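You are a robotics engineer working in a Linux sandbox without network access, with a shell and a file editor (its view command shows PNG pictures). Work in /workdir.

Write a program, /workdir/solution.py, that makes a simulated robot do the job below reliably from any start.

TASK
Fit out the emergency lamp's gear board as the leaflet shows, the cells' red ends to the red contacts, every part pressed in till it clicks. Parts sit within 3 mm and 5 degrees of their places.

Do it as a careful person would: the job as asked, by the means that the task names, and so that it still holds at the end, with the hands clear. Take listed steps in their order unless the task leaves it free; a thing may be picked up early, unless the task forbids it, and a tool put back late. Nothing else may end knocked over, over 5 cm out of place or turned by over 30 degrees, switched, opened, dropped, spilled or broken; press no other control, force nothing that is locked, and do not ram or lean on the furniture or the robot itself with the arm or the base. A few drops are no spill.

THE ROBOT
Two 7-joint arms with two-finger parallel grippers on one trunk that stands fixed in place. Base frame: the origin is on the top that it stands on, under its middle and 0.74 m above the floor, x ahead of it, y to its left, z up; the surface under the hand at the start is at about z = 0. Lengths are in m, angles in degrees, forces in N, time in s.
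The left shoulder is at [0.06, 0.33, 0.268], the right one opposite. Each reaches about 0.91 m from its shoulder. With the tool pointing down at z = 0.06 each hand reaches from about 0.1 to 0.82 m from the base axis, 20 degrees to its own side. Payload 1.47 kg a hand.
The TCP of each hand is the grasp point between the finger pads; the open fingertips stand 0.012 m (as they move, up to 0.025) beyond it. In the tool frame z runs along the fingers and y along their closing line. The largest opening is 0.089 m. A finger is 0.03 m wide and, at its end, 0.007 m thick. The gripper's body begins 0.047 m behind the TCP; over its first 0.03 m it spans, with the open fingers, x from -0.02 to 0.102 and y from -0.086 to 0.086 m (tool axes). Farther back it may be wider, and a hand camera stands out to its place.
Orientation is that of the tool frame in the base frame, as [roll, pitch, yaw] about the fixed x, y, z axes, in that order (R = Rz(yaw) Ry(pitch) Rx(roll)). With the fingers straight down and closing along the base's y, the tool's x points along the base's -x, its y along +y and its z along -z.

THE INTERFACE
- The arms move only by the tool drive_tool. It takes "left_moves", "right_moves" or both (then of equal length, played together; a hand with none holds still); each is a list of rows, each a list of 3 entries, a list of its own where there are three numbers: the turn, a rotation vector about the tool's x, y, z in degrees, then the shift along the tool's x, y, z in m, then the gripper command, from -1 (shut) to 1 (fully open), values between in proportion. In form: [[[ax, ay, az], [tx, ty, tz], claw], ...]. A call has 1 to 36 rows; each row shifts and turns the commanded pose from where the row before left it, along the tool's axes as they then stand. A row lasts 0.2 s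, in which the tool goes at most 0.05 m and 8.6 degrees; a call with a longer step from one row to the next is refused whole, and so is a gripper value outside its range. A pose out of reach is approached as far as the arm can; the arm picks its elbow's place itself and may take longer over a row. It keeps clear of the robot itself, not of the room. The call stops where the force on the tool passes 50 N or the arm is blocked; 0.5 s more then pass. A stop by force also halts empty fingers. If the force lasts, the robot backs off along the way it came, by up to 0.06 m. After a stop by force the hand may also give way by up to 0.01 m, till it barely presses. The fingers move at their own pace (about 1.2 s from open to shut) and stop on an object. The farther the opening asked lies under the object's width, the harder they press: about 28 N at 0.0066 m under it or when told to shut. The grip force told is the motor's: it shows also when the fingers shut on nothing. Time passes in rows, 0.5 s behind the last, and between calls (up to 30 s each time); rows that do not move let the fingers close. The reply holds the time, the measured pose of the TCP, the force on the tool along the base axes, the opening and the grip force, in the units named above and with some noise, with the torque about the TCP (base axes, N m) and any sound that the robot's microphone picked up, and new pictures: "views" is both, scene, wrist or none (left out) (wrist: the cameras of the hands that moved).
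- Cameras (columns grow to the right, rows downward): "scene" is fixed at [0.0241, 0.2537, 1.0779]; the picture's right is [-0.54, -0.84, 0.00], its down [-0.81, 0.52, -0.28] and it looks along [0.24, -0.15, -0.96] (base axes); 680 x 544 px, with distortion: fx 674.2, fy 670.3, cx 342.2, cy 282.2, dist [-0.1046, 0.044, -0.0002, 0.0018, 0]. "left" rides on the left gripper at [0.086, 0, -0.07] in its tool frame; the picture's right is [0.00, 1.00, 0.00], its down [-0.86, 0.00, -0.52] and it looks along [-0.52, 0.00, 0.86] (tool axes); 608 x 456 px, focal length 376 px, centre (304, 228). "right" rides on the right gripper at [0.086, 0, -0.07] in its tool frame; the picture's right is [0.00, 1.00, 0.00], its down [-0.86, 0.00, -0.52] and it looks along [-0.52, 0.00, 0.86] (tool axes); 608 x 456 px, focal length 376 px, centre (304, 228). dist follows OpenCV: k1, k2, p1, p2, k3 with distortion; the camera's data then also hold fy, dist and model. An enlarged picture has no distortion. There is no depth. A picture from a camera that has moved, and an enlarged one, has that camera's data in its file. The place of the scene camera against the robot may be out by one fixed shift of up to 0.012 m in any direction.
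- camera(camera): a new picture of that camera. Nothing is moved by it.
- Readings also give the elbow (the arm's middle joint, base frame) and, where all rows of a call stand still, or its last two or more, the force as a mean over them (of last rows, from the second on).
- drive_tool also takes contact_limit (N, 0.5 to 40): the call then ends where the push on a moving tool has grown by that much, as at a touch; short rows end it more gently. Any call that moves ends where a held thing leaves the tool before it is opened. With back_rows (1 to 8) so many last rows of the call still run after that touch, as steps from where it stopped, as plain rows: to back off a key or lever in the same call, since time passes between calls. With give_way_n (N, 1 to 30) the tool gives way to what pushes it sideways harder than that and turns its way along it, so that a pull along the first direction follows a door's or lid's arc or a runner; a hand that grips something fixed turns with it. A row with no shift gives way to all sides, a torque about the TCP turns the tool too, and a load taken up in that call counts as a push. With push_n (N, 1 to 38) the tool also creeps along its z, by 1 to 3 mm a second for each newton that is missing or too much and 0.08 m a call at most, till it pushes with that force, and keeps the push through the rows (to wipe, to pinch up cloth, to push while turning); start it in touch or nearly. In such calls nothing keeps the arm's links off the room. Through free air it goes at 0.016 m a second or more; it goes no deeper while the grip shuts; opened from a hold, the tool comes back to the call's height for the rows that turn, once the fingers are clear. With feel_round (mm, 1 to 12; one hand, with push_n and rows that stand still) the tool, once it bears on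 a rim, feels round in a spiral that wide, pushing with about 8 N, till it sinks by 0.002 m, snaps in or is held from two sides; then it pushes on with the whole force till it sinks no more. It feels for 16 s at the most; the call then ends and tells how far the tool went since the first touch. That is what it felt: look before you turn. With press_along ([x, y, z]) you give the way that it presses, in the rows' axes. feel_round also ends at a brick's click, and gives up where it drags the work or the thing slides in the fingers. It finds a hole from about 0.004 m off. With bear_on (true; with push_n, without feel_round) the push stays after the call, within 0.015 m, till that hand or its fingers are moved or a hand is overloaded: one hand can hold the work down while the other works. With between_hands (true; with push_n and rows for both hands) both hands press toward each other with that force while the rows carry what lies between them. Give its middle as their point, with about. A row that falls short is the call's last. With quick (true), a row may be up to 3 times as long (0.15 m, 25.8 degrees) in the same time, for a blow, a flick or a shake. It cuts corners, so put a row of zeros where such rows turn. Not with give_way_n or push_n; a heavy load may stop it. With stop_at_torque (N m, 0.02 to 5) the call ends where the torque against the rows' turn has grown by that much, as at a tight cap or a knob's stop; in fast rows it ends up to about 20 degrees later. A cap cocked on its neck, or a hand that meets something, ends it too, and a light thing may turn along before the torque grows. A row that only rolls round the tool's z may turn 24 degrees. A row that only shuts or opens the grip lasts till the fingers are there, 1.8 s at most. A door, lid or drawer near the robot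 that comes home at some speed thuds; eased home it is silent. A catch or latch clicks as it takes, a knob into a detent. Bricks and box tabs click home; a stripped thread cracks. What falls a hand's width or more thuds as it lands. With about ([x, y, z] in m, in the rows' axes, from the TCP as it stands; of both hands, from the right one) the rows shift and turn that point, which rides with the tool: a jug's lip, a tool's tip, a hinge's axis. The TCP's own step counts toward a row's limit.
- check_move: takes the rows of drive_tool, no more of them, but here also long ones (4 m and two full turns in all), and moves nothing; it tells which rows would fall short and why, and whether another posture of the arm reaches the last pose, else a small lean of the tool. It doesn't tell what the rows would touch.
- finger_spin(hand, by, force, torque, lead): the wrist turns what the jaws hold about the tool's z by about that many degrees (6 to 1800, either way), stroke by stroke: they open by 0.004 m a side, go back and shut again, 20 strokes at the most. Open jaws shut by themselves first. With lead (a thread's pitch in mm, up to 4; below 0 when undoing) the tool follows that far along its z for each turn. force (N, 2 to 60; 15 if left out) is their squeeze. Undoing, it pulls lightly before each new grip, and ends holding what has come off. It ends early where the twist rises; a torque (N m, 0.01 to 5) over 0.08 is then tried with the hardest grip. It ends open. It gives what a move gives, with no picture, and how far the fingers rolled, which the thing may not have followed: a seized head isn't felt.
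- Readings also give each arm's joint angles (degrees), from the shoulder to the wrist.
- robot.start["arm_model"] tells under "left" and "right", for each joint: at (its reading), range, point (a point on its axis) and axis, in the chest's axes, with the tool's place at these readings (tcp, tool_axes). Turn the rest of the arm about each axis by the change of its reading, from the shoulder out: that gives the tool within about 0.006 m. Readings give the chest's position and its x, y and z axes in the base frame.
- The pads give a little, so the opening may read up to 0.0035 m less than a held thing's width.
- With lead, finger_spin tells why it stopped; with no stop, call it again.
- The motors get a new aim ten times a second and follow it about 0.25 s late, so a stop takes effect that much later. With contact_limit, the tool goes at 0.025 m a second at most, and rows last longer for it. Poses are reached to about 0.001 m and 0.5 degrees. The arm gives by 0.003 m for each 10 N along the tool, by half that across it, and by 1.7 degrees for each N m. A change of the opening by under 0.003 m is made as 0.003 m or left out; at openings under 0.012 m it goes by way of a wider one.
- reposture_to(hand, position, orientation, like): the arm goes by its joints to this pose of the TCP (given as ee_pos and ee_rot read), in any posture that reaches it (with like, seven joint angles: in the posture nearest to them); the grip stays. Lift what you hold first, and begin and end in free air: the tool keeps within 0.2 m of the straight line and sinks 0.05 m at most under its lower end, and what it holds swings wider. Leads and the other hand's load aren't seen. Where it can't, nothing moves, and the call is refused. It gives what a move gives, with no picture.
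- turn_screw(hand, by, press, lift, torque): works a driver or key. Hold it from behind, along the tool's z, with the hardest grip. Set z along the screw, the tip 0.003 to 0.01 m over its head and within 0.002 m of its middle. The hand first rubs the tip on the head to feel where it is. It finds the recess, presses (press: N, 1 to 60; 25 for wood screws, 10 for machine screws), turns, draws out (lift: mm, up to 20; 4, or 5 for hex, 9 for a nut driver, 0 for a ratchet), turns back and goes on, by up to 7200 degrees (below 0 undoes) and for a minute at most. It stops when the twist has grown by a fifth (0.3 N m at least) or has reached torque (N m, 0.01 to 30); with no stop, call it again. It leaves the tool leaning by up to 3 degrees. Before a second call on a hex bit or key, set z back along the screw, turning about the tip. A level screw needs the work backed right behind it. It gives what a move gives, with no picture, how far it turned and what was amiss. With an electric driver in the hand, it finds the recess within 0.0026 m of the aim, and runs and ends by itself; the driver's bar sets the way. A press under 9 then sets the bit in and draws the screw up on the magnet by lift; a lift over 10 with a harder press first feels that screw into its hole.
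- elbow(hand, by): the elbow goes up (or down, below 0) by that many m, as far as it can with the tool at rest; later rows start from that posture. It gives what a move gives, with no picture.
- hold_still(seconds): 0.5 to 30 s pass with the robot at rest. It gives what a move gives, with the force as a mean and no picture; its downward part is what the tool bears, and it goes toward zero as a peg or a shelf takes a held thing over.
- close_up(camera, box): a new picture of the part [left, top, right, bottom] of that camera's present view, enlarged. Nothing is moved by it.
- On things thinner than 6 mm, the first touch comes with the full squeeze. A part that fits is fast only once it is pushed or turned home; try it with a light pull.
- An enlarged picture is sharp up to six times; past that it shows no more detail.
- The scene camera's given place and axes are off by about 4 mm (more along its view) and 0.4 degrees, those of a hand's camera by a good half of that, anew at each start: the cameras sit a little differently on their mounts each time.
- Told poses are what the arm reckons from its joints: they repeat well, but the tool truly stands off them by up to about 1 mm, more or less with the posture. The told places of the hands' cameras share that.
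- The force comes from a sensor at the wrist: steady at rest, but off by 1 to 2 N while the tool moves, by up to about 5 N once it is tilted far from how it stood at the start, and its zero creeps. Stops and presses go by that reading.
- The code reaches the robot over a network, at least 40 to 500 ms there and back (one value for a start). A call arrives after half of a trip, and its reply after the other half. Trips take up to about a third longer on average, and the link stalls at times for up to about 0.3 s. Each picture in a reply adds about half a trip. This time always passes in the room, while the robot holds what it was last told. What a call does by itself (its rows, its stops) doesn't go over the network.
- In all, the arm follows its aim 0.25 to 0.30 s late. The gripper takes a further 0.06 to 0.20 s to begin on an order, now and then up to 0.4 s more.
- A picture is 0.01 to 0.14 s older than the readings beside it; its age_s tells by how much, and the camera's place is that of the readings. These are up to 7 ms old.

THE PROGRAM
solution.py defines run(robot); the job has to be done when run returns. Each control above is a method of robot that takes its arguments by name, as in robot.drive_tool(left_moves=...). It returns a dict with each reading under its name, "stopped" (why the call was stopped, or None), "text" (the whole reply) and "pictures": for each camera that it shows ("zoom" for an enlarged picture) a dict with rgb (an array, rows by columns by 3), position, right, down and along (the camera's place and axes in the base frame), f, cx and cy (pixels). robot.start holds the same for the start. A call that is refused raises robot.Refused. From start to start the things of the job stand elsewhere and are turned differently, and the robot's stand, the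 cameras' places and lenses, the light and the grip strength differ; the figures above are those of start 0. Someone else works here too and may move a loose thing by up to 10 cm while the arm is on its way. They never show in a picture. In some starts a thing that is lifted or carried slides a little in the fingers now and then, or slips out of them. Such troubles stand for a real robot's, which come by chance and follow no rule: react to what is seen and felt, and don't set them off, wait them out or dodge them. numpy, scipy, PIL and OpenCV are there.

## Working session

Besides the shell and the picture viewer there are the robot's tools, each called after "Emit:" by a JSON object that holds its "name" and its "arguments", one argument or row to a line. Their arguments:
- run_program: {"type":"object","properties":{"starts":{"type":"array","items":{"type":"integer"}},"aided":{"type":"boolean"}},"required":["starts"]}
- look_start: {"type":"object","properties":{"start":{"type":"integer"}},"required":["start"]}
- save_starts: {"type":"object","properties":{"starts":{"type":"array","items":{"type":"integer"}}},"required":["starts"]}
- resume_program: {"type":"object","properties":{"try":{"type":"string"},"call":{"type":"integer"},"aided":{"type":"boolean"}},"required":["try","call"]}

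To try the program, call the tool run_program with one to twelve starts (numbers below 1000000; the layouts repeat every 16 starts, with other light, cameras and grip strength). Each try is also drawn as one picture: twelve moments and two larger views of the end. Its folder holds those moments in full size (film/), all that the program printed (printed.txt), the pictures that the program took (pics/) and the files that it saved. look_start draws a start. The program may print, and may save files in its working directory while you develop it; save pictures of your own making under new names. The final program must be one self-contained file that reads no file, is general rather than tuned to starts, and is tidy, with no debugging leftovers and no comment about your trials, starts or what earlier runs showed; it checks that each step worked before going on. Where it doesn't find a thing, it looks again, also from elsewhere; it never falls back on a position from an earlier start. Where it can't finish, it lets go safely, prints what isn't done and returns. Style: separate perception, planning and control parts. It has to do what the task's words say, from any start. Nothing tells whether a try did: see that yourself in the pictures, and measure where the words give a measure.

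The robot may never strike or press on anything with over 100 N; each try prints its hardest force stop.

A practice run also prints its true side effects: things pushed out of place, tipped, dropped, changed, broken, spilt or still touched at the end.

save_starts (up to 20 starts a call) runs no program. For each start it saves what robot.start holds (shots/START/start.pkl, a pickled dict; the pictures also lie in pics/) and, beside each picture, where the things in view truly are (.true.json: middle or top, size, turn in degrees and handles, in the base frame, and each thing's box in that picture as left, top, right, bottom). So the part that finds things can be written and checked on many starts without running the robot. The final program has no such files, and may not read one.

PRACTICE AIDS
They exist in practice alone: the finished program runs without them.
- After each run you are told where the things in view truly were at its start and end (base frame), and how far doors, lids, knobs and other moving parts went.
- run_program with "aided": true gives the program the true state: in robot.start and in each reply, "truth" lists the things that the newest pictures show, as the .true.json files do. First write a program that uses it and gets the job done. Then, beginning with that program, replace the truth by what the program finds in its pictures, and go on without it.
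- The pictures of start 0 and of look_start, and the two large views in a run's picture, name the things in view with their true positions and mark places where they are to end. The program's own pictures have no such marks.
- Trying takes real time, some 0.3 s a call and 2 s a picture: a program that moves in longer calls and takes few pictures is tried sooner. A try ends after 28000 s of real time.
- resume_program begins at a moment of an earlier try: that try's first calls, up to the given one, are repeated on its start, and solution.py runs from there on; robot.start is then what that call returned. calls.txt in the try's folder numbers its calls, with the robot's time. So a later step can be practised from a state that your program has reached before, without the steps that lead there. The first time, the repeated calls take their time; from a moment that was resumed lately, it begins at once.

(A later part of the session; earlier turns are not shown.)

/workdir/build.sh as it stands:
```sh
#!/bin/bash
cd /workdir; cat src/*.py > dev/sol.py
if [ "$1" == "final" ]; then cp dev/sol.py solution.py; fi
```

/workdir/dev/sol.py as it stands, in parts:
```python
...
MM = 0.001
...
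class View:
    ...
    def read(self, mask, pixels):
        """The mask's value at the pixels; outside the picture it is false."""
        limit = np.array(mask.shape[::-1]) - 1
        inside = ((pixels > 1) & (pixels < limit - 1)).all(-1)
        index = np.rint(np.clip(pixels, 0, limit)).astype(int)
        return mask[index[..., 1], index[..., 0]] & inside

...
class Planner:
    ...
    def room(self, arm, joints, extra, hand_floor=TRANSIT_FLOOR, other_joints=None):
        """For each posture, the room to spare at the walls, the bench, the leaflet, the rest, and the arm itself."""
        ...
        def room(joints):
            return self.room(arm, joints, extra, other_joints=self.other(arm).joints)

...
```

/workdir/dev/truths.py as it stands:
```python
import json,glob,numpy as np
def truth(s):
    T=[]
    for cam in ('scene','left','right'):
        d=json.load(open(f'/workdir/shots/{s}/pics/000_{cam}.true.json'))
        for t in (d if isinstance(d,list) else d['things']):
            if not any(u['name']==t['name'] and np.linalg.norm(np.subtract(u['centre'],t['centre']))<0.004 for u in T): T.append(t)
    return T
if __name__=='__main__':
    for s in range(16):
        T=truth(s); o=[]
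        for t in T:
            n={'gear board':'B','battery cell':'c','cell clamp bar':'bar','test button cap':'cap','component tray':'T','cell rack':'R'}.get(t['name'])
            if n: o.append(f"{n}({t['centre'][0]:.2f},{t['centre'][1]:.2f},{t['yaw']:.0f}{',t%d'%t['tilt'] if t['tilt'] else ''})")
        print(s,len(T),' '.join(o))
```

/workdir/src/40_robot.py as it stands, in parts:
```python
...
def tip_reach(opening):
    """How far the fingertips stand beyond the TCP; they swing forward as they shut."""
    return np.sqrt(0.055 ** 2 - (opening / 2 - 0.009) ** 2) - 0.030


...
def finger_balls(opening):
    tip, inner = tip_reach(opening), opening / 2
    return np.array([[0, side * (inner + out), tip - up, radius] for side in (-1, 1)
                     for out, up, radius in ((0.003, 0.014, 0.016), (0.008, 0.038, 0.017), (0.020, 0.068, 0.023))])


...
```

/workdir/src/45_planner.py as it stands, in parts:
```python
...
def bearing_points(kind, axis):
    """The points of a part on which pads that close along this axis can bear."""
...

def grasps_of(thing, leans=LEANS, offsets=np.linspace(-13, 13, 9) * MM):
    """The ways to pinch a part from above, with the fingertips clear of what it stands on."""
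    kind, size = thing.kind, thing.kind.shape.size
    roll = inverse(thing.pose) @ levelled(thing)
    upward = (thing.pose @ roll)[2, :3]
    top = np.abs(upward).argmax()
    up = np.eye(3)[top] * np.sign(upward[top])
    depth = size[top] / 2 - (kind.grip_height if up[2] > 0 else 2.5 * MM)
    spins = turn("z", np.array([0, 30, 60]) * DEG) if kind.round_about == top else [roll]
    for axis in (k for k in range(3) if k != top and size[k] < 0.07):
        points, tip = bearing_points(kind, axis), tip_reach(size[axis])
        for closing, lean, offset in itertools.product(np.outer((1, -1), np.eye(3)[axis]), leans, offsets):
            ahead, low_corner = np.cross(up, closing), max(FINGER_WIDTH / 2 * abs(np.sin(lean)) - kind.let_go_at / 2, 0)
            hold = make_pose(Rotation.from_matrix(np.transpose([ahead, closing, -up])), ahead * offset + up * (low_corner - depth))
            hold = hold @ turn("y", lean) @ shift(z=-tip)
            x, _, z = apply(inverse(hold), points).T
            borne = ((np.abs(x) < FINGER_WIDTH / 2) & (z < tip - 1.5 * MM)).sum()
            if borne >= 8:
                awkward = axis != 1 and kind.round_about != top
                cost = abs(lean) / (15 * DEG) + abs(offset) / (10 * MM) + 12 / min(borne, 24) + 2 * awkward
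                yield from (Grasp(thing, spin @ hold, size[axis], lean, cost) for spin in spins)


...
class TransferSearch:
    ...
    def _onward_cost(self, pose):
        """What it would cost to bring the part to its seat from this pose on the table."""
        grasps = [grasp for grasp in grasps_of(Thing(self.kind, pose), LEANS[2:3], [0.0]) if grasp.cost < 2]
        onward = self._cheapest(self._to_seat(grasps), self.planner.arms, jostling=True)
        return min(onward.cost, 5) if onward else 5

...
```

```bash
cd /workdir && python3 - <<'E'
p='src/45_planner.py'
s=open(p).read()
s=s.replace("offsets=np.linspace(-13, 13, 9) * MM):","offsets=np.linspace(-1, 1, 9)):")
s=s.replace("        points, tip = bearing_points(kind, axis), tip_reach(size[axis])\n","        points, tip = bearing_points(kind, axis), tip_reach(size[axis])\n        farthest = max(0.35 * size[3 - top - axis], 13 * MM)\n")
s=s.replace("ahead * offset + up","ahead * offset * farthest + up")
s=s.replace("abs(offset) / (10 * MM) +","1.2 * abs(offset) +")
s=s.replace("LEANS[2:3], [0.0]) if grasp.cost < 2]","[0.0], [0, 1]) if grasp.cost < 2]")
open(p,'w').write(s)
E
./build.sh; cd dev; python3 t8.py $(seq 0 15) 2>&1 | grep -v -E "lean    0 gcost (0.5|1.3|1.7) cost [0-3]|park"
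```

```text
start 0 1.2 [0.72  0.675] True None [('cell', np.float64(0.92)), ('charge', np.float64(0.87)), ('relay', np.float64(0.87)), ('batter', np.float64(0.51))]
{'left': array([-10., -47.,  -0., 128.,  -0.,  99., -10.]), 'right': array([-10., -47.,  -0., 128.,  -0.,  99., -10.])} [array([[0.1877, 0.17  , 0.2639, 0.169 , 0.074 ]]), array([[0.3029, 0.17  , 0.2871, 0.1688, 0.074 ]])]
   cell       left  seat True lean    0 gcost 2.1 cost 3.6 op 14 t 0.9 0.0 routes 1 1 [  7   2 -17 139   1  39 -92] [ 32 -39   0 174   0  45   0]
   cell       left  seat True lean    0 gcost 2.1 cost 4.1 op 14 t 0.6 0.2 routes 2 2 [ -7  14   3 124  -1  42  42] [ 48 -36  -1 173  -1  44  16]
Traceback (most recent call last):
  File "/workdir/dev/t8.py", line 22, in <module>
    a.width=tr.opening; r1=P.route(a,tr.over_part); a.joints=tr.over_part; a.load=Thing(seat.kind,inverse(tr.grasp.hold)); a.width=tr.grasp.width
                           ~~~~~~~^^^^^^^^^^^^^^^^
  File "/workdir/dev/sol.py", line 1271, in route
    raise Setback(f"no free way for the {arm.side} arm")
sol.Setback: no free way for the right arm
```

```bash
cd /workdir/dev; sed -i 's/^        a.width=tr.opening; r1=/        DBG=(a,tr)\n        a.width=tr.opening; r1=/' t8.py; python3 - <<'E'
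import sys; sys.argv=['x','0']
try: exec(open('t8.py').read())
except Exception as e:
    a,tr=DBG; print(e,a.side,a.joints/DEG,tr.over_part/DEG,tr.over_goal/DEG,tr.grasp.thing.place,tr.grasp.lean)
    print(P.room(a,np.linspace(a.joints,tr.over_part,8),finger_balls(0.03)))
    print(P.room(a,np.linspace(tr.over_part,tr.over_goal,8),finger_balls(0.03)))
E
```

```text
start 0 1.2 [0.72  0.675] True None [('cell', np.float64(0.92)), ('charge', np.float64(0.87)), ('relay', np.float64(0.87)), ('batter', np.float64(0.51))]
{'left': array([-10., -47.,  -0., 128.,  -0.,  99., -10.]), 'right': array([-10., -47.,  -0., 128.,  -0.,  99., -10.])} [array([[0.1877, 0.17  , 0.2639, 0.169 , 0.074 ]]), array([[0.3029, 0.17  , 0.2871, 0.1688, 0.074 ]])]
  park left 1 0.0
  park right 1 0.0
   cell       left  seat True lean    0 gcost 2.1 cost 3.6 op 14 t 0.9 0.0 routes 1 1 [  7   2 -17 139   1  39 -92] [ 32 -39   0 174   0  45   0]
   cell       left  seat True lean    0 gcost 2.1 cost 4.1 op 14 t 0.5 0.2 routes 2 2 [ -7  14   3 124  -1  42  42] [ 48 -36  -1 173  -1  44  16]
no free way for the right arm right [ -9.7851 -47.0911  -0.2703 128.2244  -0.2004  98.8664 -10.    ] [ 87.8266  60.3765 -20.1723  49.1181  18.2746  72.9382  40.    ] [ 71.2864  23.9967   2.1103 108.4923  -1.1633  47.5313 -74.    ] [0.197 0.36  0.011] 0.0
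[[ 0.3029  0.17    0.2709  0.1688  0.074 ]
 [ 0.2229  0.17    0.2057  0.1832  0.0732]
 [ 0.1514  0.17    0.1733  0.1854  0.0725]
 [ 0.1048  0.17    0.1307  0.1884  0.0719]
 [ 0.099   0.17    0.0985  0.1911  0.0714]
 [ 0.1451  0.17    0.072   0.1382  0.0709]
 [ 0.2469  0.1066  0.1294 -0.0102  0.0706]
 [ 0.1704  0.0159  0.2271  0.0074  0.0703]]
[[ 0.1704  0.0159  0.2271  0.0074  0.0703]
 [ 0.1725  0.0174  0.2191 -0.0176  0.071 ]
 [ 0.1801  0.0179  0.2141 -0.0349  0.0722]
 [ 0.1942  0.0179  0.2062 -0.0355  0.0739]
 [ 0.2162  0.0177  0.2048 -0.021   0.0758]
 [ 0.2471  0.0175  0.2094  0.0016  0.077 ]
 [ 0.287   0.0171  0.219   0.0289  0.075 ]
 [ 0.3357  0.0163  0.2323  0.0299  0.0732]]
```

```bash
cd /workdir && cat build.sh && wc -l src/* && cat src/10_geometry.py src/20_product.py
```

```text
#!/bin/bash
cd /workdir; cat src/*.py > dev/sol.py
if [ "$1" == "final" ]; then cp dev/sol.py solution.py; fi
  179 src/10_geometry.py
  185 src/20_product.py
  369 src/30_perception.py
  163 src/35_bench.py
  124 src/40_robot.py
  350 src/45_planner.py
  148 src/50_control.py
  271 src/60_job.py
 1789 total
"""Fits out the emergency lamp's gear board with two arms and their hand cameras.

The file has these parts: geometry helpers, the product as the leaflet shows it,
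perception, planning, control, and the job that ties them together.
Lengths are in metres and angles in radians; a pose is a 4 x 4 matrix.
"""
import itertools
from dataclasses import dataclass, field, replace
from functools import lru_cache

import cv2
import numpy as np
from scipy import ndimage
from scipy.optimize import least_squares
from scipy.sparse.csgraph import dijkstra
from scipy.spatial import ConvexHull
from scipy.spatial.distance import cdist
from scipy.spatial.transform import Rotation

# =============================================================================
# Geometry
# =============================================================================

MM = 0.001
DEG = np.pi / 180


def shift(x=0.0, y=0.0, z=0.0):
    """A translation; the arguments may be arrays."""
    offset = np.stack(np.broadcast_arrays(x, y, z), -1)
    pose = np.tile(np.eye(4), offset.shape[:-1] + (1, 1))
    pose[..., :3, 3] = offset
    return pose


def turn(axis, angle):
    """A rotation about the axis "x", "y" or "z"; the angle may be an array."""
    i, j = {"x": (1, 2), "y": (2, 0), "z": (0, 1)}[axis]
    pose = np.tile(np.eye(4), np.shape(angle) + (1, 1))
    pose[..., i, i] = pose[..., j, j] = np.cos(angle)
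    pose[..., j, i] = np.sin(angle)
    pose[..., i, j] = -np.sin(angle)
    return pose


def make_pose(rotation, position):
    pose = shift(*position)
    pose[:3, :3] = rotation.as_matrix()
    return pose


def step_pose(step):
    """The pose for six numbers: a shift and a rotation vector."""
    return make_pose(Rotation.from_rotvec(step[3:]), step[:3])


def pose_step(pose):
    return np.r_[pose[:3, 3], Rotation.from_matrix(pose[:3, :3]).as_rotvec()]


def inverse(pose):
    return np.linalg.inv(pose)


def apply(pose, points):
    """Points moved by one pose, or by each of many."""
    points = np.asarray(points, float)
    if points.ndim == 1:
        return pose[..., :3, :3] @ points + pose[..., :3, 3]
    return points @ np.swapaxes(pose[..., :3, :3], -1, -2) + pose[..., None, :3, 3]


def place_of(pose):
    return pose[..., :3, 3]


def heading_of(pose):
    return np.arctan2(pose[1, 0], pose[0, 0])


def tilt_of(pose):
    return np.arccos(np.clip(pose[2, 2], -1, 1))


def gap_between(first, second):
    """Distance and angle between two poses."""
    step = pose_step(inverse(first) @ second)
    return norm(step[:3]), norm(step[3:])


def raised(pose, height):
    return shift(z=height) @ pose


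def norm(vectors):
    return np.linalg.norm(vectors, axis=-1)


def unit(vectors):
    vectors = np.asarray(vectors, float)
    return vectors / (norm(vectors)[..., None] + 1e-12)


def wrap(angle):
    return (angle + np.pi) % (2 * np.pi) - np.pi


def circle(count):
    """So many angles, spread evenly round a full turn."""
    return np.arange(count) * 2 * np.pi / count


class Solid:
    """A convex piece in one colour; a print is a piece with next to no thickness."""

    def __init__(self, corners, colour=None):
        self.corners, self.colour = np.asarray(corners, float), colour
        self.hull = ConvexHull(self.corners)
        self.planes = np.unique(self.hull.equations.round(6), axis=0)
        self.thickness, self.breadth, _ = np.sort(np.ptp(self.corners, axis=0))
        self.is_print = self.thickness < 0.2 * MM

    def moved(self, pose):
        return Solid(apply(pose, self.corners), self.colour)

    def distance(self, points):
        """Signed distance of points from the piece, taken a little short near its corners."""
        return (points @ self.planes[:, :3].T + self.planes[:, 3]).max(-1)

    def entry(self, eye, points, inset=0.0):
        """Where rays from the eye enter the piece, as a share of the way to each point; infinite if they miss."""
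        slope = (points - eye) @ self.planes[:, :3].T + 1e-12
        crossing = -(self.planes[:, :3] @ eye + self.planes[:, 3] + inset) / slope
        enters, leaves = np.where(slope < 0, crossing, 0).max(-1), np.where(slope > 0, crossing, np.inf).min(-1)
        return np.where(enters < leaves, enters, np.inf)

    def edges(self, spacing):
        """Along all edges, rows of point, direction and the two faces' normals, each as long as its face is wide."""
        rows = []
        for face, neighbours in enumerate(self.hull.neighbors):
            for k, other in enumerate(neighbours):
                normals = self.hull.equations[[face, other], :3]
                if face < other and normals[0] @ normals[1] < 0.9999:
                    start, end = self.corners[np.delete(self.hull.simplices[face], k)]
                    on_face = np.abs(normals @ (self.corners - start).T) < 1e-7
                    widths = (on_face * norm(np.cross(self.corners - start, unit(end - start)))).max(1)
                    count = int(round(norm(end - start) / spacing + 0.3))
                    rows += [[start + (end - start) * (i + 0.5) / count, unit(end - start), *normals * widths[:, None]]
                             for i in range(count)]
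        return np.reshape(rows, (-1, 4, 3))

    def spots(self, spacing):
        """Rows of point and normal, spread evenly over the faces."""
        faces = self.corners[self.hull.simplices]
        area = np.cumsum(norm(np.cross(faces[:, 1] - faces[:, 0], faces[:, 2] - faces[:, 0])) / 2)
        chosen = np.searchsorted(area, np.arange(0.5, area[-1] / spacing ** 2) * spacing ** 2)
        shares = np.random.default_rng(0).dirichlet([1, 1, 1], len(chosen))
        return np.stack([np.einsum("nk,nki->ni", shares, faces[chosen]), self.hull.equations[chosen, :3]], 1)


def block(x, y, length, width, bottom, top, colour=None, bevel=0.0):
    """A box, with its measures in millimetres."""
    half = np.array([length, width, top - bottom]) / 2 - bevel * (1 - np.eye(3))
    corners = (np.array(list(itertools.product((-1, 1), repeat=3)))[:, None] * half).reshape(-1, 3)
    return Solid(np.unique(corners + [x, y, (top + bottom) / 2], axis=0) * MM, colour)


def turned(x, y, profile, colour=None, facets=24):
    """An upright round piece with a profile of (height, diameter) pairs, in millimetres."""
    corners = [[x + d / 2 * np.cos(a), y + d / 2 * np.sin(a), z] for z, d in profile for a in circle(facets)]
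    return Solid(np.array(corners) * MM, colour)


def capsule_balls(start, end, radius):
    """Rows of centre and radius that cover a capsule."""
    count = 1 + int(np.ceil(norm(np.subtract(end, start)) / radius))
    return np.c_[np.linspace(start, end, count), np.full(count, radius)]


# =============================================================================
# The product: the parts, the board, and the leaflet's steps
# =============================================================================

COLOURS = {
    "purple": (135, 80, 180), "red": (205, 45, 40), "orange": (230, 120, 40), "yellow": (225, 180, 35),
    "blue": (40, 85, 175), "mint": (95, 190, 110), "green": (35, 100, 50),
    "white": (200, 198, 185), "grey": (160, 160, 152), "black": (40, 40, 42),
}
# How far a drop in brightness, besides a change of tint, tells that a piece of this colour ends.
DARKENING = {"white": 0.06, "grey": 0.4, "black": -0.15}
TRAY_COLOUR = "blue"

# Measures of the product, in millimetres.
PRINT, BOARD_TOP, POST_TOP = 0.05, 11.0, 33.8
CELLS_X, CELL_ROWS, POSTS_Y, BUTTON_X = -75, (31, -31, 0), (-55, 55), 97

UPRIGHT, ON_SIDE, ON_END, UPSIDE_DOWN = np.eye(4), turn("x", np.pi / 2), turn("y", np.pi / 2), turn("x", np.pi)


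class Shape:
    """A rigid thing made of convex pieces, with samples of its edges and its coloured faces."""

    def __init__(self, solids, spacing=1.5 * MM):
        self.solids = solids
        self.bodies = [solid for solid in solids if not solid.is_print]
        self.corners = np.vstack([solid.corners for solid in self.bodies])
        self.size = np.ptp(self.corners, axis=0)
        self.radius = norm(self.corners).max()

        edges = [solid.edges(spacing) for solid in solids]
        self.edges = np.vstack(edges)
        self.edge_outward = unit(unit(self.edges[:, 2:]).sum(1))
        self.edge_owner = np.repeat(np.arange(len(solids)), [len(rows) for rows in edges])
        self.edge_colours = np.array([solid.colour for solid in solids])[self.edge_owner]
        self.edge_breadths = np.array([solid.breadth for solid in solids])[self.edge_owner]
        self.edge_shades = unit([COLOURS[colour] for colour in self.edge_colours])
        self.edge_darkenings = np.array([DARKENING.get(colour, 0.0) for colour in self.edge_colours])

        spots = [self._open_spots(solid, 2 * spacing) for solid in solids]
        self.spots, self.spot_area = np.vstack(spots), (2 * spacing) ** 2
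        self.spot_colours = np.repeat([solid.colour for solid in solids], [len(rows) for rows in spots])

    def _open_spots(self, solid, spacing):
        """Spots of a piece that no other piece covers; fine print has none."""
        spots = solid.spots(spacing)
        if solid.is_print and solid.breadth < 6 * MM:
            return spots[:0]
        for other in self.solids:
            if other is not solid:
                spots = spots[other.distance(spots[:, 0] + 1.1 * MM * solid.is_print * spots[:, 1]) > 0.7 * MM]
        return spots

    def distance(self, points):
        return np.min([solid.distance(points) for solid in self.bodies], 0)


@dataclass(eq=False)
class Kind:
    """A sort of part. Its frame lies in its middle, with z up as it sits on the board."""
    name: str
    shape: Shape
    seeds: tuple                     # the colours by which it is first noticed
    rests: tuple = (UPRIGHT, ON_SIDE, ON_END, UPSIDE_DOWN)
    alike: np.ndarray = field(default_factory=lambda: turn("z", circle(2)))  # turns that leave it looking the same
    round_about: int = None          # the axis of a round part
    grip_height: float = 10 * MM     # of the fingertips over its bottom
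    lead_in: float = 6 * MM          # how high over its seat it may first meet the board
    guided_from: float = 2.8 * MM    # from this height down it can only go home
    let_go_at: float = 0.0           # how high over its seat the fingers have to leave it
    is_board: bool = False


def plug_in(name, size, colour, prints, seeds, foot_colour=None):
    """A body on a narrower plug foot; the prints are given with the top at height zero."""
    length, width, height = size
    body = block(0, 0, length, width, 6 - height / 2, height / 2, colour, bevel=0.55)
    foot = block(0, 0, length - 4, width - 4, -height / 2, 6.5 - height / 2, foot_colour or colour, bevel=0.5)
    return Kind(name, Shape([body, foot] + [solid.moved(shift(z=height / 2 * MM)) for solid in prints]), seeds)


def disc(x, z, diameter, colour):
    return turned(x, 0, [(z - PRINT, diameter), (z + PRINT, diameter)], colour, facets=12)


def fuse(name, length, colour):
    ends = [block(side * (length / 2 - 5), 0, 3.1, 4.1, 0, PRINT, "grey") for side in (-1, 1)]
    return plug_in(name, (length, 14, 23), colour, ends + [block(0, 0, length - 13, 1.2, 0, PRINT, "grey")], (colour,))


def terminal_block(name, poles):
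    places = (np.arange(poles) - (poles - 1) / 2) * 7.5
    screws = [disc(x, 0, 5.35, "grey") for x in places]
    holes = [block(x, side * 8, 4, 2 * PRINT, -11.4, -6.4, "black") for x in places for side in (-1, 1)]
    return plug_in(f"{name} terminal block", (8 * poles, 16, 22), "mint", screws + holes, ("mint",))


CELL = Kind("cell",
            Shape([turned(0, 0, [(-32.5, 16.6), (-31.8, 18), (21, 18)], "purple").moved(ON_END),
                   turned(0, 0, [(21, 18), (31, 18), (31.7, 16.6)], "red").moved(ON_END)]),
            ("purple", "red"), rests=(UPRIGHT,), alike=UPRIGHT[None], round_about=0,
            grip_height=5.5 * MM, lead_in=14 * MM, guided_from=8.5 * MM, let_go_at=5.5 * MM)
CLAMP_BAR = Kind("clamp bar",
                 Shape([block(0, 0, 128, 16, -4.5, 4.5, "orange")]
                       + [disc(x, z, 7.1, "black") for x in POSTS_Y for z in (-4.5, 4.5)], spacing=2 * MM),
                 ("orange",), rests=(UPRIGHT, ON_SIDE), grip_height=2.5 * MM, lead_in=9.5 * MM, guided_from=5 * MM)
CHARGER = plug_in("charger module", (52, 24, 30), "black",
                  [block(x, 0, 1.8, 18.1, 0, PRINT, "grey") for x in range(-20, 21, 4)], ("grey",))
RELAY = plug_in("relay", (20, 17, 30), "blue", [block(0, 0, 11.2, 8.2, 0, PRINT, "grey")],
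                ("grey", "blue"), foot_colour="black")
MAINS_FUSE, BATTERY_FUSE = fuse("mains fuse", 32, "red"), fuse("battery fuse", 22, "yellow")
BUTTON_CAP = Kind("button cap",
                  Shape([turned(0, 0, [(-7, 16), (5.3, 16), (6.8, 13)], "white"), disc(0, -7, 7, "black")]),
                  ("white",), rests=(UPRIGHT, ON_SIDE, UPSIDE_DOWN), alike=turn("z", circle(12)), round_about=2,
                  grip_height=3 * MM, lead_in=8 * MM, guided_from=4.5 * MM)
NARROW_BLOCK, MEDIUM_BLOCK, WIDE_BLOCK = terminal_block("narrow", 2), terminal_block("medium", 3), terminal_block("wide", 4)
KINDS = (CELL, CLAMP_BAR, CHARGER, RELAY, MAINS_FUSE, BATTERY_FUSE, BUTTON_CAP, MEDIUM_BLOCK, WIDE_BLOCK, NARROW_BLOCK)


@dataclass(eq=False)
class Seat:
    """A part's place in the board's frame, whose x runs from the cells toward the test button."""
    kind: Kind
    x: float
    y: float
    bottom: float = BOARD_TOP
    heading: float = 0.0
    socket: str = None

    @property
    def pose(self):
        height = self.bottom * MM + self.kind.shape.size[2] / 2
        return shift(self.x * MM, self.y * MM, height) @ turn("z", self.heading)


# The leaflet's steps in their order. A cell's red end is its +x end, and so it meets the red contact.
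SEATS = [Seat(CELL, CELLS_X, y, bottom=15) for y in CELL_ROWS] + [
    Seat(CLAMP_BAR, CELLS_X, 0, bottom=POST_TOP, heading=np.pi / 2),
    Seat(CHARGER, 12, 43, socket="white"),
    Seat(RELAY, 66, 43, socket="white"),
    Seat(RELAY, 102, 43, socket="white"),
    Seat(MAINS_FUSE, 0, 0, socket="red"),
    Seat(BATTERY_FUSE, 50, 0, socket="yellow"),
    Seat(BUTTON_CAP, BUTTON_X, 0, bottom=17),
    Seat(MEDIUM_BLOCK, 2, -43, socket="white"),
    Seat(WIDE_BLOCK, 51, -43, socket="white"),
    Seat(NARROW_BLOCK, 97, -43, socket="white"),
]


def board_solids():
    """The bare board: plate, circuit board, sockets, cell contacts and clips, posts, and the button."""
    solids = [block(0, 0, 244, 136, 1.2, 9.4, "white", bevel=1), block(0, 0, 236, 128, 9.4, BOARD_TOP, "green")]
    for seat in SEATS:
        if seat.socket:
            length, width = seat.kind.shape.size[:2] / MM + 3
            solids.append(block(seat.x, seat.y, length, width, BOARD_TOP, 17.1, seat.socket))
    for y in CELL_ROWS:
        solids += [block(CELLS_X + side * 35.4, y, 3.7, 12, BOARD_TOP, 29, colour)
                   for side, colour in ((1, "red"), (-1, "black"))]
        for x in (CELLS_X - 20, CELLS_X + 20):
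            solids.append(block(x, y, 5.9, 24.6, BOARD_TOP, 15.2, "black"))
            solids += [block(x, y + side * 10.9, 5.9, 2.8, 15.2, 24.2, "black") for side in (-1, 1)]
    for y in POSTS_Y:
        solids.append(turned(CELLS_X, y, [(BOARD_TOP, 11.2), (POST_TOP, 11.2)], "white", facets=16))
        solids.append(turned(CELLS_X, y, [(POST_TOP, 6.3), (41.7, 6.3), (42.9, 3.9)], "white", facets=12))
    solids.append(block(BUTTON_X, 0, 11.8, 11.8, BOARD_TOP, 16.8, "black"))
    solids.append(turned(BUTTON_X, 0, [(16.8, 6.2), (24, 6.2), (25, 4.2)], "white", facets=12))
    return solids


@lru_cache(maxsize=2)
def board_after(steps):
    """The board with the parts of so many steps on it."""
    parts = [solid.moved(seat.pose) for seat in SEATS[:steps] for solid in seat.kind.shape.solids]
    return Kind("gear board", Shape(board_solids() + parts, spacing=2.5 * MM), ("yellow",), rests=(UPRIGHT,),
                is_board=True)


# The leaflet leans back on its prop; its frame lies at the middle of its front edge.
LEAFLET_HALF_WIDTH = 0.21
LEAFLET = Solid([[x, side * LEAFLET_HALF_WIDTH, z]
                 for x, z in ((0, 0), (0.193, 0), (0.193, 0.265), (0.13, 0.265)) for side in (-1, 1)])
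```

```bash
cd /workdir && cat src/30_perception.py
```

```text
# =============================================================================
# Perception: pictures, fitting shapes to them, and finding things
# =============================================================================

CAMERA_MOUNT = shift(0.086, 0.0, -0.07) @ turn("y", -31.1 * DEG) @ turn("z", 90 * DEG)
USUAL_FLOOR = 3 * MM  # between the table's top and the floors of tray and rack
LEAST_TRUST = 0.4


def filled_patches(mask, least):
    """The convex outlines of the mask's patches that have at least so many pixels."""
    filled = np.zeros(mask.shape, np.uint8)
    for contour in cv2.findContours(mask.astype(np.uint8), cv2.RETR_EXTERNAL, cv2.CHAIN_APPROX_SIMPLE)[0]:
        if cv2.contourArea(contour) > least:
            cv2.fillConvexPoly(filled, cv2.convexHull(contour), 1)
    return filled > 0


def colour_masks(image):
    """For each named colour, the pixels that may show it. The tray throws blue light on what stands in it."""
    hue, saturation, value = np.moveaxis(cv2.cvtColor(image / 255, cv2.COLOR_RGB2HSV), -1, 0)

    def tinted(low, high, least):
        return ((hue - low) % 360 < high - low) & (saturation > least) & (value > 0.06)

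    green, blue = tinted(100, 195, 0.22), tinted(195, 242, 0.35)
    tray, neutral = filled_patches(blue, 4000), saturation < 0.27
    table_level, tray_level = (np.median(value[mask] if mask.any() else value) for mask in (green & ~tray, blue))
    level = np.where(tray, 0.5 * tray_level, table_level)
    return {
        "purple": tinted(243, 305, 0.22), "red": tinted(-50, 15, 0.38), "orange": tinted(15, 35, 0.45),
        "yellow": tinted(35, 64, 0.3), "green": green, "blue": blue, "mint": tinted(100, 140, 0.25) | (green & tray),
        "white": neutral & (value > 1.15 * level), "grey": neutral & (value > 0.3 * level),
        "black": neutral | (value < np.where(tray, 1.1, 0.65) * level),
    }


class View:
    """A hand camera's picture, the pose of the tool as it was taken, and which pixels are free to sight."""

    def __init__(self, picture, tcp, mount):
        axes = np.transpose([picture[axis] for axis in ("right", "down", "along")])
        self.tool = make_pose(Rotation.from_matrix(axes @ CAMERA_MOUNT[:3, :3].T), tcp)
        self.remount(mount)
        self.focal, self.centre = picture["f"], np.array([picture["cx"], picture["cy"]]) - 0.5
        self.image = cv2.GaussianBlur(picture["rgb"].astype(np.float32), (0, 0), 0.7)
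        self.masks = colour_masks(self.image)
        self.free = np.ones(self.image.shape[:2], bool)

    def remount(self, mount):
        self.pose = self.tool @ mount
        self.eye = place_of(self.pose)

    def depth(self, points):
        return (points - self.eye) @ self.pose[:3, 2]

    def project(self, points):
        local = (points - self.eye) @ self.pose[:3, :3]
        return self.centre + self.focal * local[..., :2] / np.maximum(local[..., 2:], 0.005)

    def on_level(self, pixels, height):
        """Where the rays of these pixels meet a level plane."""
        rays = (pixels - self.centre) / self.focal @ self.pose[:3, :2].T + self.pose[:3, 2]
        return self.eye + rays * ((height - self.eye[2]) / np.minimum(rays[..., 2], -0.01))[..., None]

    def read(self, mask, pixels):
        """The mask's value at the pixels; outside the picture it is false."""
        limit = np.array(mask.shape[::-1]) - 1
        inside = ((pixels > 1) & (pixels < limit - 1)).all(-1)
        index = np.rint(np.clip(pixels, 0, limit)).astype(int)
        return mask[index[..., 1], index[..., 0]] & inside

    def shows(self, points):
        return self.read(self.free, self.project(points))

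    def share_shown(self, thing):
        """The share of the thing that lies in the free part of the picture."""
        return self.shows(apply(thing.pose, thing.kind.shape.spots[:, 0])).mean()

    def outline(self, solids, pose, margin=2):
        """The pixels that the solids cover."""
        mask = np.zeros(self.free.shape, np.uint8)
        for solid in solids:
            corners = apply(pose, solid.corners)
            if self.depth(corners).min() > 0.005:
                cv2.fillConvexPoly(mask, cv2.convexHull(np.rint(self.project(corners)).astype(np.int32)), 1)
        return cv2.dilate(mask, np.ones((2 * margin + 1,) * 2, np.uint8)) > 0

    def block_where(self, hidden):
        """Blocks the pixels whose point just over the table is hidden, as the given function tells."""
        height, width = self.free.shape
        grid = np.stack(np.meshgrid(np.arange(1.5, width, 4), np.arange(1.5, height, 4)), -1)
        mask = hidden(self.eye, self.on_level(grid, 0.015).reshape(-1, 3)).reshape(grid.shape[:2])
        self.free &= cv2.resize(mask.astype(np.uint8), (width, height), interpolation=cv2.INTER_NEAREST) == 0


@dataclass(eq=False)
class Thing:
    """Something of a known kind at a pose; trust tells how well pictures bore it out, from 0 to 1."""
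    kind: Kind
    pose: np.ndarray
    trust: float = 0.0

    @property
    def place(self):
        return place_of(self.pose)

    def distance(self, points):
        return self.kind.shape.distance(apply(inverse(self.pose), points))

    def overlaps(self, other):
        return min(self.distance(other.place), other.distance(self.place)) < 3 * MM


def on_silhouette(edges, eye):
    """Which edge samples lie between a face turned to the eye and one turned away."""
    sight = eye[..., None, :] - edges[:, 0]
    return ((sight * edges[:, 2]).sum(-1) > 0) != ((sight * edges[:, 3]).sum(-1) > 0)


def visible_edges(view, shape, pose, others):
    """Indices of the shape's edge samples that should show as a change of colour."""
    eye = apply(inverse(pose), view.eye)
    points = apply(pose, shape.edges[:, 0])
    broad = shape.edge_breadths > 2.5 * view.depth(points) / view.focal
    index = np.flatnonzero(on_silhouette(shape.edges, eye) & view.shows(points) & broad)
    beside = shape.edges[index, 0] + 0.6 * MM * shape.edge_outward[index]
    entries = np.array([solid.entry(eye, beside) for solid in shape.solids])
    entries[shape.edge_owner[index], np.arange(len(index))] = np.inf
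    behind = np.array([solid.colour for solid in shape.solids])[entries.argmin(0)]
    lead = (1 - entries.min(0)) * norm(beside - eye)
    index = index[np.isinf(lead) | ((lead < 1.5 * MM) & (behind != shape.edge_colours[index]))]
    for other in others:
        into = inverse(other.pose)
        eye, ends = apply(into, view.eye), apply(into, points[index])
        in_line = norm(np.cross(eye, unit(ends - eye))) < other.kind.shape.radius + 1 * MM
        if in_line.any():
            entries = np.array([solid.entry(eye, ends, inset=-0.7 * MM) for solid in other.kind.shape.bodies])
            index = index[entries.min(0) > 1]
    return index


def find_edges(view, shape, pose, index, reach):
    """Searches across each edge sample, so many metres either way, for where its piece's colour ends.

    Gives the points, the outward directions in the picture, the pixels found and which of them are sound.
    """
    edges = shape.edges[index]
    points = apply(pose, edges[:, 0])
    pixels = view.project(points)
    along = unit(view.project(apply(pose, edges[:, 0] + 1e-4 * edges[:, 1])) - pixels)
    outward = view.project(apply(pose, edges[:, 0] + 1e-4 * shape.edge_outward[index])) - pixels
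    across = along[:, ::-1] * [-1, 1]
    across *= np.sign((across * outward).sum(-1))[:, None]

    span = max(reach * view.focal / np.median(view.depth(points)), 2.0)
    offsets = np.arange(-np.ceil(span) - 1.5, np.ceil(span) + 1.6, 0.5)
    line = pixels[:, None] + offsets[:, None] * across[:, None]
    profile = sum(cv2.remap(view.image, (line + side * along[:, None]).astype(np.float32), None, cv2.INTER_LINEAR,
                            borderMode=cv2.BORDER_REPLICATE) for side in (-1, 0, 1)) / 3

    shade, darkening = shape.edge_shades[index, None], shape.edge_darkenings[index, None]
    brightness = (profile * shade).sum(-1)
    level = 130 * norm(profile - brightness[..., None] * shade) / (norm(profile) + 35) - darkening * brightness

    rise = ndimage.maximum_filter1d(level[:, 3:] - level[:, :-3], 5)[:, 1:-1]
    offsets = (offsets[3:] + offsets[:-3])[1:-1] / 2
    change = norm(profile[:, 3:] - profile[:, :-3])
    peaks = (change[:, 1:-1] >= change[:, 2:]) & (change[:, 1:-1] >= change[:, :-2])
    blends_in = shape.edge_colours[index, None] == TRAY_COLOUR
    rise = peaks * (rise + change[:, 1:-1] * np.where(blends_in, 0.7, 0.1 * (rise > 0)))
    rows, best = np.arange(len(index)), np.argmax(rise * np.exp(-0.5 * (offsets / (0.8 * span)) ** 2), 1)
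    before, peak, after = (change[rows, best + k] for k in range(3))
    fine = np.clip(0.25 * (before - after) / np.minimum(before - 2 * peak + after, -1e-6), -0.5, 0.5)
    found = pixels + (offsets[best] + fine)[:, None] * across
    return points, across, found, (rise[rows, best] > 4) & view.read(view.free, found)


def edge_misfit(view, shape, pose, index, reach):
    """For each edge sample: how far off the picture's edge lies, the doubt in that, and its rate with the pose."""
    points, across, found, sound = find_edges(view, shape, pose, index, reach)
    pixel = view.depth(points) / view.focal
    misfit = np.where(sound, ((found - view.project(points)) * across).sum(-1) * pixel, np.inf)
    sideways = across @ view.pose[:3, :2].T
    normal = sideways - (((points - view.eye) * sideways).sum(-1) / view.depth(points))[:, None] * view.pose[:3, 2]
    faces = shape.edges[index, 2:]
    sight = unit(apply(inverse(pose), view.eye) - shape.edges[index, 0])
    sliver = ((faces * sight[:, None]).sum(-1) * (norm(faces) > 2.5 * MM)).max(1).clip(min=0)
    doubt = np.hypot(0.4 * pixel, 0.12 * MM) + 0.6 * sliver * (sliver < 1 * MM + 2 * pixel)
    return misfit, doubt, np.c_[normal, np.cross(points - place_of(pose), normal)]


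def agreement(view, thing, others=()):
    """The share of the thing's edges that the picture bears out."""
    shape = thing.kind.shape
    index = visible_edges(view, shape, thing.pose, others)
    if len(index) < 10:
        return 0.0
    misfit, doubt, _ = edge_misfit(view, shape, thing.pose, index, 1 * MM)
    borne_out = np.abs(misfit) < 3 * doubt
    excused = ~borne_out & (shape.edge_colours[index] == TRAY_COLOUR)
    return borne_out.sum() / max(len(index) - excused.sum() / 2, 20)


def fit(views, thing, leeway, reach, others=(), axes=np.eye(3)):
    """The thing with its pose fitted to the edges in the views.

    Leeway is the doubt in the given pose, along and about the axes; reach is how far edges are sought at first.
    """
    shape, pose, frame = thing.kind.shape, thing.pose.copy(), np.kron(np.eye(2), axes)
    for stage, span in enumerate(np.geomspace(reach, 0.7 * MM, 7)):
        if stage % 3 == 0:
            seen = [(view, visible_edges(view, shape, pose, others)) for view in views]
        rows = [edge_misfit(view, shape, pose, index, span) for view, index in seen if len(index)]
        if not rows:
            break
        misfit, doubt, rate = (np.concatenate(column) for column in zip(*rows))
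        misfit, doubt, rate = (column[np.isfinite(misfit)] for column in (misfit, doubt, rate @ frame))
        drift = np.r_[place_of(pose) - thing.place,
                      Rotation.from_matrix(pose[:3, :3] @ thing.pose[:3, :3].T).as_rotvec()] @ frame
        step = np.zeros(6)
        for _ in range(4):
            scale = np.maximum(doubt, 0.25 * span)
            weight = 1 / (scale ** 2 + (misfit - rate @ step) ** 2) / 8
            hold = 1 / (np.square(leeway) + (drift + step) ** 2 / 6)
            step = np.linalg.solve(rate.T * weight @ rate + np.diag(hold), rate.T * weight @ misfit - hold * drift)
        step = frame @ step
        pose = make_pose(Rotation.from_rotvec(step[3:]) * Rotation.from_matrix(pose[:3, :3]), place_of(pose) + step[:3])
    fitted = Thing(thing.kind, pose)
    fitted.trust = agreement(views[-1], fitted, others)
    return fitted


def leeway(sideways, upward, tilt, spin):
    return np.array([sideways * MM, sideways * MM, upward * MM, tilt * DEG, tilt * DEG, spin * DEG])


def resting_leeway(kind):
    """The doubt in a rough pose; a cell may lie aslant on the rack's pegs."""
    return leeway(5, 0.3, 0.3, 10) if kind.is_board else leeway(5, 3, 6 if kind is CELL else 2, 10)


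def calibrated_mount(views, board):
    """The camera's true place on the tool, from views of the board from several sides."""
    in_camera = [inverse(view.pose) @ fit([view], board, leeway(4, 4, 1, 1), 4 * MM).pose for view in views]

    def errors(values):
        mount = CAMERA_MOUNT @ step_pose(values[:6])
        into_board = inverse(board.pose @ step_pose(values[6:]))
        misses = [pose_step(into_board @ view.tool @ mount @ seen) / leeway(0.4, 0.5, 0.15, 0.1)
                  for view, seen in zip(views, in_camera)]
        return np.concatenate(misses + [values / np.r_[leeway(2.5, 2.5, 0.3, 0.3), leeway(20, 0.2, 0.1, 10)]])

    return CAMERA_MOUNT @ step_pose(least_squares(errors, np.zeros(12), x_scale=MM, loss="soft_l1").x[:6])


def facing_areas(view, spots, poses):
    """For each pose and spot, the cosine under which the view sees it; zero if turned away."""
    sight = unit(apply(inverse(poses), view.eye)[:, None] - spots[:, 0])
    return np.maximum((sight * spots[:, 1]).sum(-1), 0)


def colour_match(view, kind, poses, masks):
    """For each pose: how far the picture has the kind's colours inside its outline, and others round it."""
    shape = kind.shape
    every = max(len(shape.spots) // 800, 1)
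    spots, colours = shape.spots[::every], shape.spot_colours[::every]
    pixels = view.project(apply(poses, spots[:, 0]))
    facing = facing_areas(view, spots, poses)
    areas = facing * view.read(view.free, pixels)
    score, total = 0.0, 1e-9
    for colour in set(colours) & set(masks):
        own = colours == colour
        area = areas[:, own].sum(1) + 1e-9
        score += (areas[:, own] * view.read(masks[colour], pixels[:, own])).sum(1) / np.sqrt(area)
        total += np.sqrt(area)
    score *= np.minimum(areas.sum(1) / facing.sum(1) / 0.6, 1) / total
    body = shape.solids[0].colour
    if body in (TRAY_COLOUR, "black") or kind.is_board:
        return score
    index = np.flatnonzero(shape.edge_owner == 0)[::3]
    edges = shape.edges[index]
    ring = view.project(apply(poses, edges[:, 0] + 3 * MM * shape.edge_outward[index]))
    counted = on_silhouette(edges, apply(inverse(poses), view.eye)) & view.read(view.free, ring)
    return score * (1 - (counted & view.read(masks[body], ring)).sum(1) / np.maximum(counted.sum(1), 1))


def guess_poses(view, kind, rest, colour, centre, area):
    """Poses at all headings that put the kind's patch of this colour on a blob of about its size."""
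    shape = kind.shape
    count, floor = (72, 0.0) if kind.is_board else (24, USUAL_FLOOR)
    poses = turn("z", circle(count)) @ rest
    poses[:, :3, 3] = view.on_level(centre, floor + shape.size[2] / 2)
    poses[:, 2, 3] = floor - apply(rest, shape.corners)[:, 2].min() * (not kind.is_board)
    black_tops = (shape.spot_colours == "black") & (shape.spots[:, 1] @ rest[2, :3] > 0.9)
    spots = shape.spots[(shape.spot_colours == colour) | (black_tops & (colour == "grey"))]
    facing = facing_areas(view, spots, poses) + 1e-9
    middle = (apply(poses, spots[:, 0]) * facing[..., None]).sum(1) / facing.sum(1)[:, None]
    poses[:, :3, 3] += view.on_level(np.tile(centre, (count, 1)), middle[:, 2]) - middle
    ratio = area * (view.depth(middle) / view.focal) ** 2 / (facing.sum(1) * shape.spot_area)
    return poses[(ratio > 0.35) & (ratio < 3.5)]


def best_guess(view, kind, poses, masks):
    """The pose that matches the colours best, improved by a short random search."""
    random = np.random.default_rng(0)
    scores = colour_match(view, kind, poses, masks)
    for spread in (1.0, 0.6, 0.3):
        if scores.max() < 0.3:
            break
        best = poses[scores.argmax()]
        x, y, spin = random.normal(size=(3, 40)) * spread * [[4 * MM], [4 * MM], [min(3 * MM / kind.shape.radius, 0.15)]]
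        poses = shift(best[0, 3] + x, best[1, 3] + y) @ turn("z", spin) @ shift(-best[0, 3], -best[1, 3]) @ best
        poses[0] = best
        scores = colour_match(view, kind, poses, masks)
    return poses[scores.argmax()], scores.max()


def blobs(mask):
    """Middle and area of each patch in a mask."""
    closed = cv2.morphologyEx(mask.astype(np.uint8), cv2.MORPH_CLOSE, np.ones((3, 3), np.uint8))
    _, _, stats, centres = cv2.connectedComponentsWithStats(closed)
    return [(centre, area) for centre, area in zip(centres[1:], stats[1:, cv2.CC_STAT_AREA]) if area >= 20]


def judged(view, thing, masks):
    """The thing with its trust lowered by as much as its colours fail to show."""
    return replace(thing, trust=thing.trust * colour_match(view, thing.kind, thing.pose[None], masks)[0])


def explain_blob(view, kind, rest, colour, centre, area, masks, others):
    """The ways in which a thing of this kind, resting in this way, accounts for a blob."""
    poses = guess_poses(view, kind, rest, colour, centre, area)
    pose, match = best_guess(view, kind, poses, masks) if len(poses) else (None, 0)
    if match < 0.5:
        return []
    nearly_square = kind.round_about is None and kind.shape.size[0] < 1.3 * kind.shape.size[1]
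    poses = [pose, pose @ turn("z", np.pi / 2)] if nearly_square else [pose]
    return [judged(view, fit([view], Thing(kind, pose), resting_leeway(kind), 3 * MM, others), masks) for pose in poses]


def detect(view, kinds, others=(), expected=(), wanted=lambda place: True, tipped=()):
    """The things of these kinds in a view, apart from the others that are known to be there.

    Expected things are tried where they were last seen. The tipped kinds are also sought on their sides.
    """
    unexplained, found = view.free.copy(), []
    for other in others:
        unexplained &= ~view.outline(other.kind.shape.solids[2 * other.kind.is_board:], other.pose)
    candidates = [judged(view, fit([view], thing, resting_leeway(thing.kind), 3 * MM, others), view.masks)
                  for thing in expected]
    while kinds:
        masks = {colour: mask & unexplained for colour, mask in view.masks.items()}
        seeds = {colour: blobs(masks[colour]) for kind in kinds for colour in kind.seeds}
        for kind in kinds:
            for rest, colour in itertools.product(kind.rests if kind in tipped else kind.rests[:1], kind.seeds):
                for centre, area in seeds[colour]:
                    if wanted(view.on_level(centre, 0.015)):
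                        candidates += explain_blob(view, kind, rest, colour, centre, area, masks, others)
        known = len(found)
        for thing in sorted(candidates, key=lambda thing: -thing.trust):
            if thing.trust > LEAST_TRUST and not any(thing.overlaps(other) for other in found):
                found.append(thing)
                unexplained &= ~view.outline(thing.kind.shape.solids, thing.pose)
        # Cells that touch make one blob, so what is left of it is tried again.
        kinds, candidates = {thing.kind for thing in found[known:]} & {CELL}, []
    return found
```

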